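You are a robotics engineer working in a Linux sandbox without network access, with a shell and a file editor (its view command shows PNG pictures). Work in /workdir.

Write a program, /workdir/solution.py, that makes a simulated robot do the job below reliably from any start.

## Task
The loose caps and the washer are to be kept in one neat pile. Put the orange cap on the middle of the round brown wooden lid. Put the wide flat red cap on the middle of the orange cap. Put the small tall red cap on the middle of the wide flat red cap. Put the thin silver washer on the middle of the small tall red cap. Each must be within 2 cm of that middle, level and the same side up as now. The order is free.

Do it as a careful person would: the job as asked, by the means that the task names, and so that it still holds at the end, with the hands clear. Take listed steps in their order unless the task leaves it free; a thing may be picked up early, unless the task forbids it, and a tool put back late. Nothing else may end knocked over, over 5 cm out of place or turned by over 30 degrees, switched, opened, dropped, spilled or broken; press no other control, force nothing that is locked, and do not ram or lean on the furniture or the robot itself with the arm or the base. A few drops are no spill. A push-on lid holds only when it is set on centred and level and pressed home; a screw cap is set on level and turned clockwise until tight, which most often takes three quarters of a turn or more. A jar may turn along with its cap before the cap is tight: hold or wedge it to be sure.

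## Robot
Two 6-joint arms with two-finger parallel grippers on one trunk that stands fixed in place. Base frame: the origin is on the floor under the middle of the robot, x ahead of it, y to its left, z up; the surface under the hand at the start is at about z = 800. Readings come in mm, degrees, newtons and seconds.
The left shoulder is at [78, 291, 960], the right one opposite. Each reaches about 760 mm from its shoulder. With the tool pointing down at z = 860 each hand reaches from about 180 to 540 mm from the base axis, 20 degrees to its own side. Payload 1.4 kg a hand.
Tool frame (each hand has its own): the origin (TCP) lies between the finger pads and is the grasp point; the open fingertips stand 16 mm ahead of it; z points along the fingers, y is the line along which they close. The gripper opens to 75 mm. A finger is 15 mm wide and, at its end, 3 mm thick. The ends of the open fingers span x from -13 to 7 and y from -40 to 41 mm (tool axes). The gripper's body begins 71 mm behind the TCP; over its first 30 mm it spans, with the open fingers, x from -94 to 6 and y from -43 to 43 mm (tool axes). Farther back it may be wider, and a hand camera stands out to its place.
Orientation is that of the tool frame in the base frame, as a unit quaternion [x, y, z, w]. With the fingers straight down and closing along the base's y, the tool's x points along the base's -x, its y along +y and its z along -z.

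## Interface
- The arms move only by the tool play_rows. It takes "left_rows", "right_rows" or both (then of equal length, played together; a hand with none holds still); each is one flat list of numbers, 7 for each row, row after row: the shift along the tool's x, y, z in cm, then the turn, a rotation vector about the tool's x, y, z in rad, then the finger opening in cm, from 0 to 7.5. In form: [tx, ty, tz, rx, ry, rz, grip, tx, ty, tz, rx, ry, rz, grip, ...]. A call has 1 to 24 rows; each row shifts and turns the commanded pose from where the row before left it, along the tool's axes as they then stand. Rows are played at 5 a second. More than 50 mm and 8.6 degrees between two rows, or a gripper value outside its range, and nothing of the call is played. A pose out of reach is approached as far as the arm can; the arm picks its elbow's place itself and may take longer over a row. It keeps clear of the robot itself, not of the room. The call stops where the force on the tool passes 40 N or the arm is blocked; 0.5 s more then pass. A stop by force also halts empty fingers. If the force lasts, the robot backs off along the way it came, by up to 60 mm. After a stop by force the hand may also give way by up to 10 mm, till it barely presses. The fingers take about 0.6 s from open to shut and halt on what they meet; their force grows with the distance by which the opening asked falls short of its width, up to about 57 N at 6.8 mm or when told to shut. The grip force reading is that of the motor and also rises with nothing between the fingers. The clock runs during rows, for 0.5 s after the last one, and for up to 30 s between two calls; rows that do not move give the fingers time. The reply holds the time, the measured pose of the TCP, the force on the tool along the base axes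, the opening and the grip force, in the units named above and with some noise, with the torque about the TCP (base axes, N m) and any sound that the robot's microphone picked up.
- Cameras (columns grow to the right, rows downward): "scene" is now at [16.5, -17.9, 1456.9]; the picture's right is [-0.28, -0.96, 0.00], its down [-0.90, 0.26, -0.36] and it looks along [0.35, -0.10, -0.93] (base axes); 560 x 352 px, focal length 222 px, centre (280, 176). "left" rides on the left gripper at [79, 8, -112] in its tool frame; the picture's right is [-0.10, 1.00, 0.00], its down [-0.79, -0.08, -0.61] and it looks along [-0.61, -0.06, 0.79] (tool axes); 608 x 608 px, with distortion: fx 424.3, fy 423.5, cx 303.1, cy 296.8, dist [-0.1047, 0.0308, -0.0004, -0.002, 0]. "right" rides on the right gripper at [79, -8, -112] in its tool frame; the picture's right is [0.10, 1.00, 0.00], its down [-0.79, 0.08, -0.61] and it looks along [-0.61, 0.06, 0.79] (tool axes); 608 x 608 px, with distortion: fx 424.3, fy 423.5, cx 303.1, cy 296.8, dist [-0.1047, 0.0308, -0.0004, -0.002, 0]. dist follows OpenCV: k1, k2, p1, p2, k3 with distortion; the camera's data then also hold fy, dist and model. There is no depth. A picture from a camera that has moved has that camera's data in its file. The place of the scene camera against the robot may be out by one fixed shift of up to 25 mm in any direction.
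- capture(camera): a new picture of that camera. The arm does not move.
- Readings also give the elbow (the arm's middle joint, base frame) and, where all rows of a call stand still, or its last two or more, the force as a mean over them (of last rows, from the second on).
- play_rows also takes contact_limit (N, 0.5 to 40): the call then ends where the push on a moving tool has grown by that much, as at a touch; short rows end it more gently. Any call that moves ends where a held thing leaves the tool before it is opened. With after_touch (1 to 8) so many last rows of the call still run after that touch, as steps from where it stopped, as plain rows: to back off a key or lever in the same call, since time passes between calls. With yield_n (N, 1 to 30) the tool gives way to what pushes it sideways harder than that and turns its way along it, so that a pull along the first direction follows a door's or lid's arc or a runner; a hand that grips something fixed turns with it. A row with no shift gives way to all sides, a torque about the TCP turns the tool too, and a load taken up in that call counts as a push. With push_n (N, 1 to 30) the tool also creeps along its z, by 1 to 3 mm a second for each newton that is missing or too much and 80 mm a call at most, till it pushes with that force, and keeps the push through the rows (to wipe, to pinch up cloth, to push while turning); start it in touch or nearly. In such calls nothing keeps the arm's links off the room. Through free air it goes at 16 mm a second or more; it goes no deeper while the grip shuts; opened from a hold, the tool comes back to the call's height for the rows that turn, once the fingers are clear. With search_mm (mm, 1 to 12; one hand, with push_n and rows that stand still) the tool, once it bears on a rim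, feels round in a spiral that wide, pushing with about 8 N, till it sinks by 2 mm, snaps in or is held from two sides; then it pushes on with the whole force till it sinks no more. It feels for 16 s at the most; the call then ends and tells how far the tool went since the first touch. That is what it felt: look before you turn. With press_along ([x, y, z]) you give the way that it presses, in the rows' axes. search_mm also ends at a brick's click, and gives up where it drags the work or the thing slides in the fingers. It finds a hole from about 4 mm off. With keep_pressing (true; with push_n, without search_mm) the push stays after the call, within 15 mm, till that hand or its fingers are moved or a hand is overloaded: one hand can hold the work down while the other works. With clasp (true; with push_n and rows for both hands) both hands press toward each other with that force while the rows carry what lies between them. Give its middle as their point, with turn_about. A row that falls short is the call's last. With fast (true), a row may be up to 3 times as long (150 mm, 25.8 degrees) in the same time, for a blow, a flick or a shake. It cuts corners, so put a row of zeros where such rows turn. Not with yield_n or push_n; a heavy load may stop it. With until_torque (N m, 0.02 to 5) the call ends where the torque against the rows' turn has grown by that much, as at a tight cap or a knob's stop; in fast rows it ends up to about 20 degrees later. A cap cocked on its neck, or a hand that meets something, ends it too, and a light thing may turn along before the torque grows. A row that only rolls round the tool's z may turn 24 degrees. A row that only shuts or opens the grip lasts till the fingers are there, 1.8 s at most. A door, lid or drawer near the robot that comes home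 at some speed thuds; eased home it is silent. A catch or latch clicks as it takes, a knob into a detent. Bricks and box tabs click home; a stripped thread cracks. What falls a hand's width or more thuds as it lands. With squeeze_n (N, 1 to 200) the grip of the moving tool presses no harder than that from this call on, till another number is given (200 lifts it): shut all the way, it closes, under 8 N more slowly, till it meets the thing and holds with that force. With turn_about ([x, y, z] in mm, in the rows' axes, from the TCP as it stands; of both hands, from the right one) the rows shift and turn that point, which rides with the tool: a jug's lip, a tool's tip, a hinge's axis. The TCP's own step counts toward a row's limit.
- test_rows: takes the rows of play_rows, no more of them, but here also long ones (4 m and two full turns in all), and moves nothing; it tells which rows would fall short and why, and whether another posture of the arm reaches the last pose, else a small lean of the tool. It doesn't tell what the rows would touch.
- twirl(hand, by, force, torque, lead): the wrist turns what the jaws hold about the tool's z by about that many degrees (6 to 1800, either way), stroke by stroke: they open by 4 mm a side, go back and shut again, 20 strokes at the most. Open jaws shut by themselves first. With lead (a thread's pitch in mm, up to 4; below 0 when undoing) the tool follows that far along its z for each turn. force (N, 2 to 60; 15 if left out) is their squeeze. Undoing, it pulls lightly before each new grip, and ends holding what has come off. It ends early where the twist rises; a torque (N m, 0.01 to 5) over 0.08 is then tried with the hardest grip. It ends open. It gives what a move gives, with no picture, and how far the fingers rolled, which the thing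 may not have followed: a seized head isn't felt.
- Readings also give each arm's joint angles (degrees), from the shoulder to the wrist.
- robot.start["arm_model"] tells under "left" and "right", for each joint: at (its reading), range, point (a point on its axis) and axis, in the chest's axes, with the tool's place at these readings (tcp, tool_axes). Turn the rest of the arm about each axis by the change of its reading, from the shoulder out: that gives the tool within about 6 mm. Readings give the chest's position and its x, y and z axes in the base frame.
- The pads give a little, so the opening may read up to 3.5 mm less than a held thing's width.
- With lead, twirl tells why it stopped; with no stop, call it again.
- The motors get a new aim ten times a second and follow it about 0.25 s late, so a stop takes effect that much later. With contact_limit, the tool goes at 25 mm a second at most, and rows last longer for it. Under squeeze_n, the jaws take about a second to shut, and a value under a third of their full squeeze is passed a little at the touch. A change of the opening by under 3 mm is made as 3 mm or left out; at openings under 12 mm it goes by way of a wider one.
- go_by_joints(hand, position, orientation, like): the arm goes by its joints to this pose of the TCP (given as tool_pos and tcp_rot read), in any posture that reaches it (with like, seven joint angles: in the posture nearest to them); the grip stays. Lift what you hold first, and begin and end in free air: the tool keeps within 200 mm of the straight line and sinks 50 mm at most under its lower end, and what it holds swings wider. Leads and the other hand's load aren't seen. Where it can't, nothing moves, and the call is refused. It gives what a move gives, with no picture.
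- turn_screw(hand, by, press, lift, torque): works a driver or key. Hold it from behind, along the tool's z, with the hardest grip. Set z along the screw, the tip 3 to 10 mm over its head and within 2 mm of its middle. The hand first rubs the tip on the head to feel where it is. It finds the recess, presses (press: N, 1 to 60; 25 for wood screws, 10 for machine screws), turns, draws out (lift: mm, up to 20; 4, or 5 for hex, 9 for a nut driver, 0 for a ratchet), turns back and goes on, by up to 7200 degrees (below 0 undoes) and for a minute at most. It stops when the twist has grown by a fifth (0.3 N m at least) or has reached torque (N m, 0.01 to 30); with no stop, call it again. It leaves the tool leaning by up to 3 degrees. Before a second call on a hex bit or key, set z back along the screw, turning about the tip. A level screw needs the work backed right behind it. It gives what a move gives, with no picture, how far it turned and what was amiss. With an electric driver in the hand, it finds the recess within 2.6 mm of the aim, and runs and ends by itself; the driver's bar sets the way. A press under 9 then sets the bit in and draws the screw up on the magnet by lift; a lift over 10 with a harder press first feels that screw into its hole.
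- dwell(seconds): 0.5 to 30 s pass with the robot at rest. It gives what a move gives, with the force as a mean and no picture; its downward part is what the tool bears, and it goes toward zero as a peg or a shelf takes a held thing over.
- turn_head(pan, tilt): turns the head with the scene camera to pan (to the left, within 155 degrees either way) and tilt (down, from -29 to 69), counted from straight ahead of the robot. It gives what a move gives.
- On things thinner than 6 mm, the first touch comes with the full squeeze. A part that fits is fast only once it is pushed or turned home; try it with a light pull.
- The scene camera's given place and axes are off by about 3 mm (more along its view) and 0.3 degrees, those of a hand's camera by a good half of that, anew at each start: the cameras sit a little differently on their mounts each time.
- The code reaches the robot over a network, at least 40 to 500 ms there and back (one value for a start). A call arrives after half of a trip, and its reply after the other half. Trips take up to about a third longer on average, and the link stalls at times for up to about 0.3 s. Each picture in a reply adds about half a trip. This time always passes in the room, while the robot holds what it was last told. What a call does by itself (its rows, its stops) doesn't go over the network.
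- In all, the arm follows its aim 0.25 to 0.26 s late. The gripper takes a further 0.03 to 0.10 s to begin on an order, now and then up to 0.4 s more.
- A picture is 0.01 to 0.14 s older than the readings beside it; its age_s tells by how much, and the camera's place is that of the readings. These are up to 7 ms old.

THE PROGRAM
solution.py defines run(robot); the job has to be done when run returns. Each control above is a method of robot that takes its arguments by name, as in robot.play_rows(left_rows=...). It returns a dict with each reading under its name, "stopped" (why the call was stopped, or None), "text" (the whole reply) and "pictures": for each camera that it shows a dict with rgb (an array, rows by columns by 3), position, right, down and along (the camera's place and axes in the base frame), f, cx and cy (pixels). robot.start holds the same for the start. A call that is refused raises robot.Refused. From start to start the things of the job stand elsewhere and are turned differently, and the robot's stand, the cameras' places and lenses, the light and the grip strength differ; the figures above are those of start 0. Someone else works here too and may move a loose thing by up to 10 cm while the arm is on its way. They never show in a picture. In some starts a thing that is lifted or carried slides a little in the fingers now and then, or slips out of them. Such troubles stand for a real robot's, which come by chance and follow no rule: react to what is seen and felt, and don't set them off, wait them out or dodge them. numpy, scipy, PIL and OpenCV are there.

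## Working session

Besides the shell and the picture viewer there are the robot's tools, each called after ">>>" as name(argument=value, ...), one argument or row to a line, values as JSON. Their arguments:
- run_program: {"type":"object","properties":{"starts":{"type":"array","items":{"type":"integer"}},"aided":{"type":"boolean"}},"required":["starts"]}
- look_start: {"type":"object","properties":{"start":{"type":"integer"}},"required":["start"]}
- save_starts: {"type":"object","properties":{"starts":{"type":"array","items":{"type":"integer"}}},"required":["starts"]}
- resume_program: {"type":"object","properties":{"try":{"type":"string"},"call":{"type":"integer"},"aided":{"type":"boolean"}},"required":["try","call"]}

Start 0 reads:
t: 0.0
left_tool_pos: [292.6, 160.6, 1001.8]
left_tcp_rot: [0.002, 1.0, 0.0, 0.001]
left_contact_force: [-0.6, -0.5, -0.4]
left_torque: [0.01, 0.01, -0.02]
left_grip_width: 75.1
left_grip_force: 0.1
left_joint angles: [26.7, 8.2, 0.0, 90.8, 80.9, 90.0, 26.6]
left_elbow: [111.0, 273.9, 1221.1]
right_tool_pos: [309.3, -124.3, 1002.3]
right_tcp_rot: [-0.001, 1.0, 0.004, 0.002]
right_contact_force: [-0.1, 0.3, -0.3]
right_torque: [0.02, -0.02, -0.01]
right_grip_width: 75.1
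right_grip_force: 0.0
right_joint angles: [30.8, 15.4, 0.0, 82.0, 82.3, 89.8, 30.7]
right_elbow: [136.9, -253.9, 1214.9]
chest position: [0.2, -0.0, 959.9]
chest axes: [[1.0, -0.0002, 0.0], [0.0002, 1.0, 0.0], [0.0, 0.0, 1.0]]
head pan, tilt: [-16.0, 68.8]
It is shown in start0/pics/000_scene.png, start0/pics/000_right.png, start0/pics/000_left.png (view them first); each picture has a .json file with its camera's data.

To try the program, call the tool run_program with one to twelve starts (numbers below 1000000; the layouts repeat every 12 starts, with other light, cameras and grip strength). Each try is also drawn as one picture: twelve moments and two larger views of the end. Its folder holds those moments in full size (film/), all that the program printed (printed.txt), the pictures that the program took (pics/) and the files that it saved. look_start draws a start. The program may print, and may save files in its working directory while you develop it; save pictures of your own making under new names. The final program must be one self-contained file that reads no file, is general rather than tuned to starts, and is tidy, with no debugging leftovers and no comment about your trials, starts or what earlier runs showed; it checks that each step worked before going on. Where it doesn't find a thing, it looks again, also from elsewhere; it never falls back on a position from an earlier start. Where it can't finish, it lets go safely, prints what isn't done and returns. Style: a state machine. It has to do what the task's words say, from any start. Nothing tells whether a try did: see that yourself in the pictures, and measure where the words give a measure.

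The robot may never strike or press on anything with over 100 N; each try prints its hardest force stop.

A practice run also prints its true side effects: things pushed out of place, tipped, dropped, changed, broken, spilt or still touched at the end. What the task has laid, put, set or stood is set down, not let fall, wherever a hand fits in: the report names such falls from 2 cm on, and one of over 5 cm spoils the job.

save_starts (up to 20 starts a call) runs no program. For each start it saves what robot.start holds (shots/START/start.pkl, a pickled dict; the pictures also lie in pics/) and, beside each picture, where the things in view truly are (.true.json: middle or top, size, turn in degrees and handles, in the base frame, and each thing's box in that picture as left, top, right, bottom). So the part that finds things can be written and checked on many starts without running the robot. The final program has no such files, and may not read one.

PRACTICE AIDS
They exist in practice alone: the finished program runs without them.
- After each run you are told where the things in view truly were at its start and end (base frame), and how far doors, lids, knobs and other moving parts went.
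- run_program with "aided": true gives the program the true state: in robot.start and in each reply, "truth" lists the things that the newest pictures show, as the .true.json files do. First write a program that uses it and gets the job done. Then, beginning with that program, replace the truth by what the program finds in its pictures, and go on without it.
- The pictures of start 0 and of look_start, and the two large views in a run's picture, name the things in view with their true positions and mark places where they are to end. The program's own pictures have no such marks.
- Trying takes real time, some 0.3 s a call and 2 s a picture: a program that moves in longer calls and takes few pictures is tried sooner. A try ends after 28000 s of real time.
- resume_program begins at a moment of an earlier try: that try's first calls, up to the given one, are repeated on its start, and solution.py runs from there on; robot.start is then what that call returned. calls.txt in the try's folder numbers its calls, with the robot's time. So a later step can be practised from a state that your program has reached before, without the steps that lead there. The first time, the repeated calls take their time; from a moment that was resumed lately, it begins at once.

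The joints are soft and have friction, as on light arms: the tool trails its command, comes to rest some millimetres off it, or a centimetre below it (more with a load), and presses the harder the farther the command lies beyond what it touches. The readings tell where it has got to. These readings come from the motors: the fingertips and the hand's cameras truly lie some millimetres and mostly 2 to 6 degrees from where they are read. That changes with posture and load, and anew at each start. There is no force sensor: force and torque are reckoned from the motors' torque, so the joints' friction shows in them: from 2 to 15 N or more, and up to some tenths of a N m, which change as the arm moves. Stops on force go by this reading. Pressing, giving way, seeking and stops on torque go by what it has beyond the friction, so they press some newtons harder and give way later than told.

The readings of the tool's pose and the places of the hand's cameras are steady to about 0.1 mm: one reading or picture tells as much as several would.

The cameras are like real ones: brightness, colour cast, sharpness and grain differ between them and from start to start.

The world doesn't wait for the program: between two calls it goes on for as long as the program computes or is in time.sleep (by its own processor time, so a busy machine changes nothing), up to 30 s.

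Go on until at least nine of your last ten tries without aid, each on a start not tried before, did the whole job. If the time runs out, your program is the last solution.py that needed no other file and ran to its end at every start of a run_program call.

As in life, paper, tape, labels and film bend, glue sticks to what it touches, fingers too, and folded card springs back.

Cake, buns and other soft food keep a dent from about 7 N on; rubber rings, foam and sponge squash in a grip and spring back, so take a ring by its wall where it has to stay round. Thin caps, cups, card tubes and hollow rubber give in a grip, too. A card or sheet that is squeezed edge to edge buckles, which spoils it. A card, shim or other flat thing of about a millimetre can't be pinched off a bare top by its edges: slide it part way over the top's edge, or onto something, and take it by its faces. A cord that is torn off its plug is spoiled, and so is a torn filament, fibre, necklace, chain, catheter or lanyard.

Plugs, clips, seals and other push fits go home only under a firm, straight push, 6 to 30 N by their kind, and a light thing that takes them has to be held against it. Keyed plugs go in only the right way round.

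```bash
cd /workdir; ls -laR . | head -60; cat start0/pics/*.json; nproc; python3 -c "import cv2, scipy, numpy, sys; print(cv2.__version__, scipy.__version__, numpy.__version__, sys.version)"
```

```text
.:
total 16
drwxr-xr-x  4 agent agent 4096 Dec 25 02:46 .
drwxr-xr-x 22 root  root  4096 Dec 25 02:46 ..
drwxr-xr-x  2 agent agent 4096 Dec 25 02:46 pics
drwxr-xr-x  3 agent agent 4096 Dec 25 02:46 start0

./pics:
total 8
drwxr-xr-x 2 agent agent 4096 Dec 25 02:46 .
drwxr-xr-x 4 agent agent 4096 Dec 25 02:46 ..

./start0:
total 12
drwxr-xr-x 3 agent agent 4096 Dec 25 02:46 .
drwxr-xr-x 4 agent agent 4096 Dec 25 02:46 ..
drwxr-xr-x 2 agent agent 4096 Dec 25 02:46 pics

./start0/pics:
total 1232
drwxr-xr-x 2 agent agent   4096 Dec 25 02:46 .
drwxr-xr-x 3 agent agent   4096 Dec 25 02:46 ..
-rw-r--r-- 1 agent agent    276 Jan  1  1970 000_left.json
-rw-r--r-- 1 agent agent 422040 Jan  1  1970 000_left.png
-rw-r--r-- 1 agent agent    276 Jan  1  1970 000_right.json
-rw-r--r-- 1 agent agent 534618 Jan  1  1970 000_right.png
-rw-r--r-- 1 agent agent    195 Jan  1  1970 000_scene.json
-rw-r--r-- 1 agent agent 275628 Jan  1  1970 000_scene.png
{"position": [212.1, 170.3, 1114.2], "right": [0.1016, 0.9948, 0.0001], "down": [0.7855, -0.0803, 0.6136], "along": [0.6104, -0.0622, -0.7896], "f": 424.3, "cx": 303.1, "cy": 296.8, "fy": 423.5, "dist": [-0.1047, 0.0308, -0.0004, -0.002, 0], "model": "radial", "age_s": 0.112}{"position": [230.7, -132.8, 1116.2], "right": [-0.0992, 0.9951, 0.0063], "down": [0.7847, 0.0743, 0.6154], "along": [0.6119, 0.0659, -0.7882], "f": 424.3, "cx": 303.1, "cy": 296.8, "fy": 423.5, "dist": [-0.1047, 0.0308, -0.0004, -0.002, 0], "model": "radial", "age_s": 0.098}{"position": [16.5, -17.9, 1456.9], "right": [-0.2756, -0.9613, 0.0], "down": [-0.8959, 0.2569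, -0.3624], "along": [0.3483, -0.0999, -0.932], "f": 222.0, "cx": 280.0, "cy": 176.0, "age_s": 0.122}2
4.12.0 1.16.1 2.3.5 3.13.15 (main, Aug  5 2026, 12:25:43) [GCC 15.3.0]
```

View /workdir/start0/pics/000_scene.png

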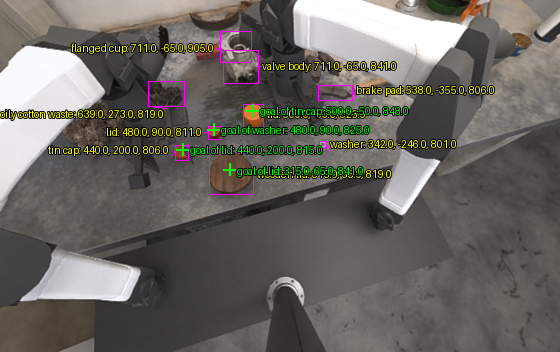

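View /workdir/start0/pics/000_right.png

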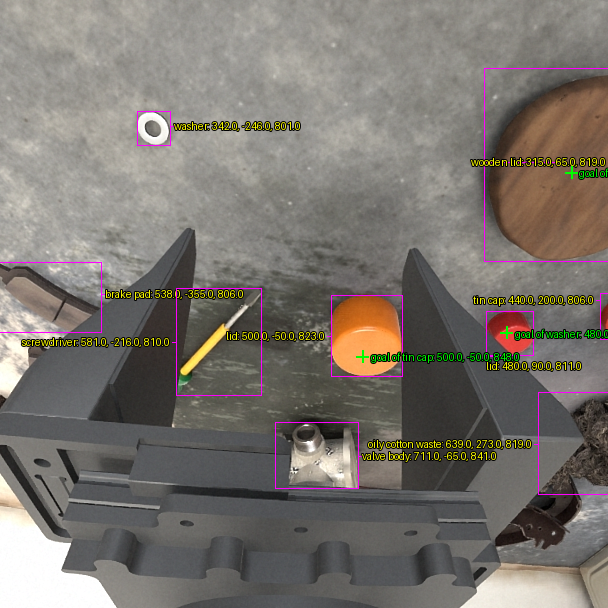

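View /workdir/start0/pics/000_left.png

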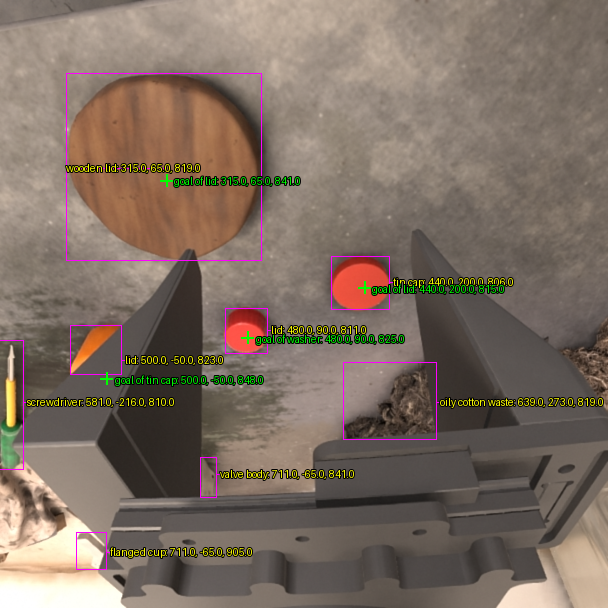

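>>> save_starts(
  starts=[0,1,2,3,4,5,6,7,8,9,10,11,12,13,14,15,16,17,18,19],
)

```text
shots/0: start.pkl, pics/000_scene.true.json, pics/000_right.true.json, pics/000_left.true.json
shots/1: start.pkl, pics/000_scene.true.json, pics/000_right.true.json, pics/000_left.true.json
shots/2: start.pkl, pics/000_scene.true.json, pics/000_right.true.json, pics/000_left.true.json
shots/3: start.pkl, pics/000_scene.true.json, pics/000_right.true.json, pics/000_left.true.json
shots/4: start.pkl, pics/000_scene.true.json, pics/000_right.true.json, pics/000_left.true.json
shots/5: start.pkl, pics/000_scene.true.json, pics/000_right.true.json, pics/000_left.true.json
shots/6: start.pkl, pics/000_scene.true.json, pics/000_right.true.json, pics/000_left.true.json
shots/7: start.pkl, pics/000_scene.true.json, pics/000_right.true.json, pics/000_left.true.json
shots/8: start.pkl, pics/000_scene.true.json, pics/000_right.true.json, pics/000_left.true.json
shots/9: start.pkl, pics/000_scene.true.json, pics/000_right.true.json, pics/000_left.true.json
shots/10: start.pkl, pics/000_scene.true.json, pics/000_right.true.json, pics/000_left.true.json
shots/11: start.pkl, pics/000_scene.true.json, pics/000_right.true.json, pics/000_left.true.json
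shots/12: start.pkl, pics/000_scene.true.json, pics/000_right.true.json, pics/000_left.true.json
shots/13: start.pkl, pics/000_scene.true.json, pics/000_right.true.json, pics/000_left.true.json
shots/14: start.pkl, pics/000_scene.true.json, pics/000_right.true.json, pics/000_left.true.json
shots/15: start.pkl, pics/000_scene.true.json, pics/000_right.true.json, pics/000_left.true.json
shots/16: start.pkl, pics/000_scene.true.json, pics/000_right.true.json, pics/000_left.true.json
shots/17: start.pkl, pics/000_scene.true.json, pics/000_right.true.json, pics/000_left.true.json
shots/18: start.pkl, pics/000_scene.true.json, pics/000_right.true.json, pics/000_left.true.json
shots/19: start.pkl, pics/000_scene.true.json, pics/000_right.true.json, pics/000_left.true.json
```

```bash
cd /workdir; ls shots/0 shots/0/pics; cat shots/0/pics/000_scene.true.json; echo; python3 -c "
import pickle
s=pickle.load(open('shots/0/start.pkl','rb'))
for k,v in s.items():
    if k=='pictures':
        for c,p in v.items(): print(c,{a:(b if a!='rgb' else b.shape) for a,b in p.items()})
    else: print(k,':',v)
"
```

```text
shots/0:
pics
start.pkl

shots/0/pics:
000_left.json
000_left.png
000_left.true.json
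000_right.json
000_right.png
000_right.true.json
000_scene.json
000_scene.png
000_scene.true.json
{"time_s": 0.0, "things": [{"name": "lid", "centre": [500.0, -50.0, 823.0], "size": [66.0, 66.0, 46.0], "yaw": -90.0, "tilt": 0, "foot_top_z": [800.0, 845.0], "box": [243, 104, 263, 128]}, {"name": "wooden lid", "centre": [315.0, 65.0, 819.0], "size": [130.0, 130.0, 38.0], "yaw": 80.0, "tilt": 0, "foot_top_z": [800.0, 838.0], "box": [209, 152, 253, 194]}, {"name": "tin cap", "centre": [440.0, 200.0, 806.0], "size": [53.0, 53.0, 12.0], "yaw": -90.0, "tilt": 0, "foot_top_z": [800.0, 812.0], "box": [175, 145, 188, 160]}, {"name": "lid", "centre": [480.0, 90.0, 811.0], "size": [40.0, 40.0, 22.0], "yaw": -90.0, "tilt": 0, "foot_top_z": [800.0, 822.0], "box": [208, 126, 221, 139]}, {"name": "washer", "centre": [342.0, -246.0, 801.0], "size": [24.0, 24.0, 3.0], "yaw": 25.0, "tilt": 0, "foot_top_z": [800.0, 803.0], "box": [319, 141, 326, 148]}, {"name": "brake pad", "centre": [538.0, -355.0, 806.0], "size": [144.0, 48.0, 12.0], "yaw": -120.0, "tilt": 0, "foot_top_z": [800.0, 812.0], "box": [318, 85, 352, 100]}, {"name": "screwdriver", "centre": [581.0, -216.0, 810.0], "size": [246.0, 21.0, 24.0], "yaw": 150.0, "tilt": 30, "foot_top_z": [794.0, 827.0]}, {"name": "oily cotton waste", "centre": [639.0, 273.0, 819.0], "corners": [[725.0, 254.0, 815.0], [605.0, 351.0, 815.0], [558.0, 278.0, 815.0], [674.0, 180.0, 814.0]], "top_z": 852.0, "box": [148, 81, 184, 106]}, {"name": "flanged cup", "centre": [711.0, -65.0, 905.0], "size": [128.0, 104.0, 56.0], "yaw": -82.0, "tilt": 7, "foot_top_z": [869.0, 941.0], "box": [220, 31, 251, 62]}, {"name": "valve body", "centre": [711.0, -65.0, 841.0], "size": [96.0, 102.0, 86.0], "yaw": -70.0, "tilt": 7, "foot_top_z": [792.0, 890.0], "box": [223, 50,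 258, 83]}]}
stopped : None
text : t: 0.0
left_tool_pos: [292.6, 160.6, 1001.8]
left_tcp_rot: [0.002, 1.0, 0.0, 0.001]
left_contact_force: [-0.6, -0.5, -0.4]
left_torque: [0.01, 0.01, -0.02]
left_grip_width: 75.1
left_grip_force: 0.1
left_joint angles: [26.7, 8.2, 0.0, 90.8, 80.9, 90.0, 26.6]
left_elbow: [111.0, 273.9, 1221.1]
right_tool_pos: [309.3, -124.3, 1002.3]
right_tcp_rot: [-0.001, 1.0, 0.004, 0.002]
right_contact_force: [-0.1, 0.3, -0.3]
right_torque: [0.02, -0.02, -0.01]
right_grip_width: 75.1
right_grip_force: 0.0
right_joint angles: [30.8, 15.4, 0.0, 82.0, 82.3, 89.8, 30.7]
right_elbow: [136.9, -253.9, 1214.9]
chest position: [0.2, -0.0, 959.9]
chest axes: [[1.0, -0.0002, 0.0], [0.0002, 1.0, 0.0], [0.0, 0.0, 1.0]]
head pan, tilt: [-16.0, 68.8]
t : 0.0
left_tool_pos : [292.6, 160.6, 1001.8]
left_tcp_rot : [0.002, 1.0, 0.0, 0.001]
left_contact_force : [-0.6, -0.5, -0.4]
left_torque : [0.01, 0.01, -0.02]
left_grip_width : 75.1
left_grip_force : 0.1
left_joint angles : [26.7, 8.2, 0.0, 90.8, 80.9, 90.0, 26.6]
left_elbow : [111.0, 273.9, 1221.1]
right_tool_pos : [309.3, -124.3, 1002.3]
right_tcp_rot : [-0.001, 1.0, 0.004, 0.002]
right_contact_force : [-0.1, 0.3, -0.3]
right_torque : [0.02, -0.02, -0.01]
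right_grip_width : 75.1
right_grip_force : 0.0
right_joint angles : [30.8, 15.4, 0.0, 82.0, 82.3, 89.8, 30.7]
right_elbow : [136.9, -253.9, 1214.9]
chest position : [0.2, -0.0, 959.9]
chest axes : [[1.0, -0.0002, 0.0], [0.0002, 1.0, 0.0], [0.0, 0.0, 1.0]]
head pan, tilt : [-16.0, 68.8]
scene {'position': array([  16.5,  -17.9, 1456.9]), 'right': array([-0.2756, -0.9613,  0.    ]), 'down': array([-0.8959,  0.2569, -0.3624]), 'along': array([ 0.3483, -0.0999, -0.932 ]), 'f': 222.0, 'cx': 280.0, 'cy': 176.0, 'age_s': 0.122, 'rgb': (352, 560, 3)}
right {'position': array([ 230.7, -132.8, 1116.2]), 'right': array([-0.0992,  0.9951,  0.0063]), 'down': array([0.7847, 0.0743, 0.6154]), 'along': array([ 0.6119,  0.0659, -0.7882]), 'f': 424.3, 'cx': 303.1, 'cy': 296.8, 'fy': 423.5, 'dist': array([-0.1047,  0.0308, -0.0004, -0.002 ,  0.    ]), 'model': 'radial', 'age_s': 0.098, 'rgb': (608, 608, 3)}
left {'position': array([ 212.1,  170.3, 1114.2]), 'right': array([1.016e-01, 9.948e-01, 1.000e-04]), 'down': array([ 0.7855, -0.0803,  0.6136]), 'along': array([ 0.6104, -0.0622, -0.7896]), 'f': 424.3, 'cx': 303.1, 'cy': 296.8, 'fy': 423.5, 'dist': array([-0.1047,  0.0308, -0.0004, -0.002 ,  0.    ]), 'model': 'radial', 'age_s': 0.112, 'rgb': (608, 608, 3)}
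arm_model : {'left': {'at': [26.74, 8.18, 0.0, 90.84, 80.87, 90.02, 26.59], 'range': [[-148.0, 173.0], [-88.0, 118.0], [0.0, 0.0], [2.0, 175.0], [-88.0, 88.0], [2.0, 178.0], [-118.0, 118.0]], 'point': [[60.0, 300.0, -40.9], [77.8, 291.0, 0.0], [77.8, 291.0, 0.0], [111.4, 274.1, 261.3], [335.9, 161.0, 282.2], [371.3, 143.1, 208.3], [336.1, 160.9, 172.9]], 'axis': [[0.0, 0.0, -1.0], [0.45, 0.893, 0.0], [0.0, 0.0, 0.0], [0.45, 0.893, 0.0], [0.45, 0.893, 0.0], [0.893, -0.45, 0.0021], [-0.0021, 0.0007, 1.0]], 'slides': [False, False, False, False, False, False, False], 'tcp': [292.4, 160.9, 41.8], 'tool_axes': [[-1.0, 0.0028, -0.0021], [0.0028, 1.0, -0.0007], [0.0021, -0.0007, -1.0]]}, 'right': {'at': [30.83, 15.37, 0.0, 81.95, 82.3, 89.79, 30.67], 'range': [[-148.0, 173.0], [-88.0, 118.0], [0.0, 0.0], [2.0, 175.0], [-88.0, 88.0], [2.0, 178.0], [-118.0, 118.0]], 'point': [[60.0, -300.0, -40.9], [77.2, -289.7, 0.0], [77.2, -289.7, 0.0], [137.3, -253.9, 254.6], [352.5, -125.4, 282.8], [386.8, -105.0, 209.1], [353.1, -125.0, 173.5]], 'axis': [[0.0, 0.0, 1.0], [-0.5124, 0.8587, 0.0], [0.0, 0.0, 0.0], [-0.5124, 0.8587, 0.0], [-0.5124, 0.8587, 0.0], [-0.8587, -0.5124, -0.0065], [0.0037, 0.0065, -1.0]], 'slides': [False, False, False, False, False, False, False], 'tcp': [309.5, -124.2, 42.4], 'tool_axes': [[-1.0, -0.0028, -0.0037], [-0.0028, 1.0, 0.0065], [0.0037, 0.0065, -1.0]]}}
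```

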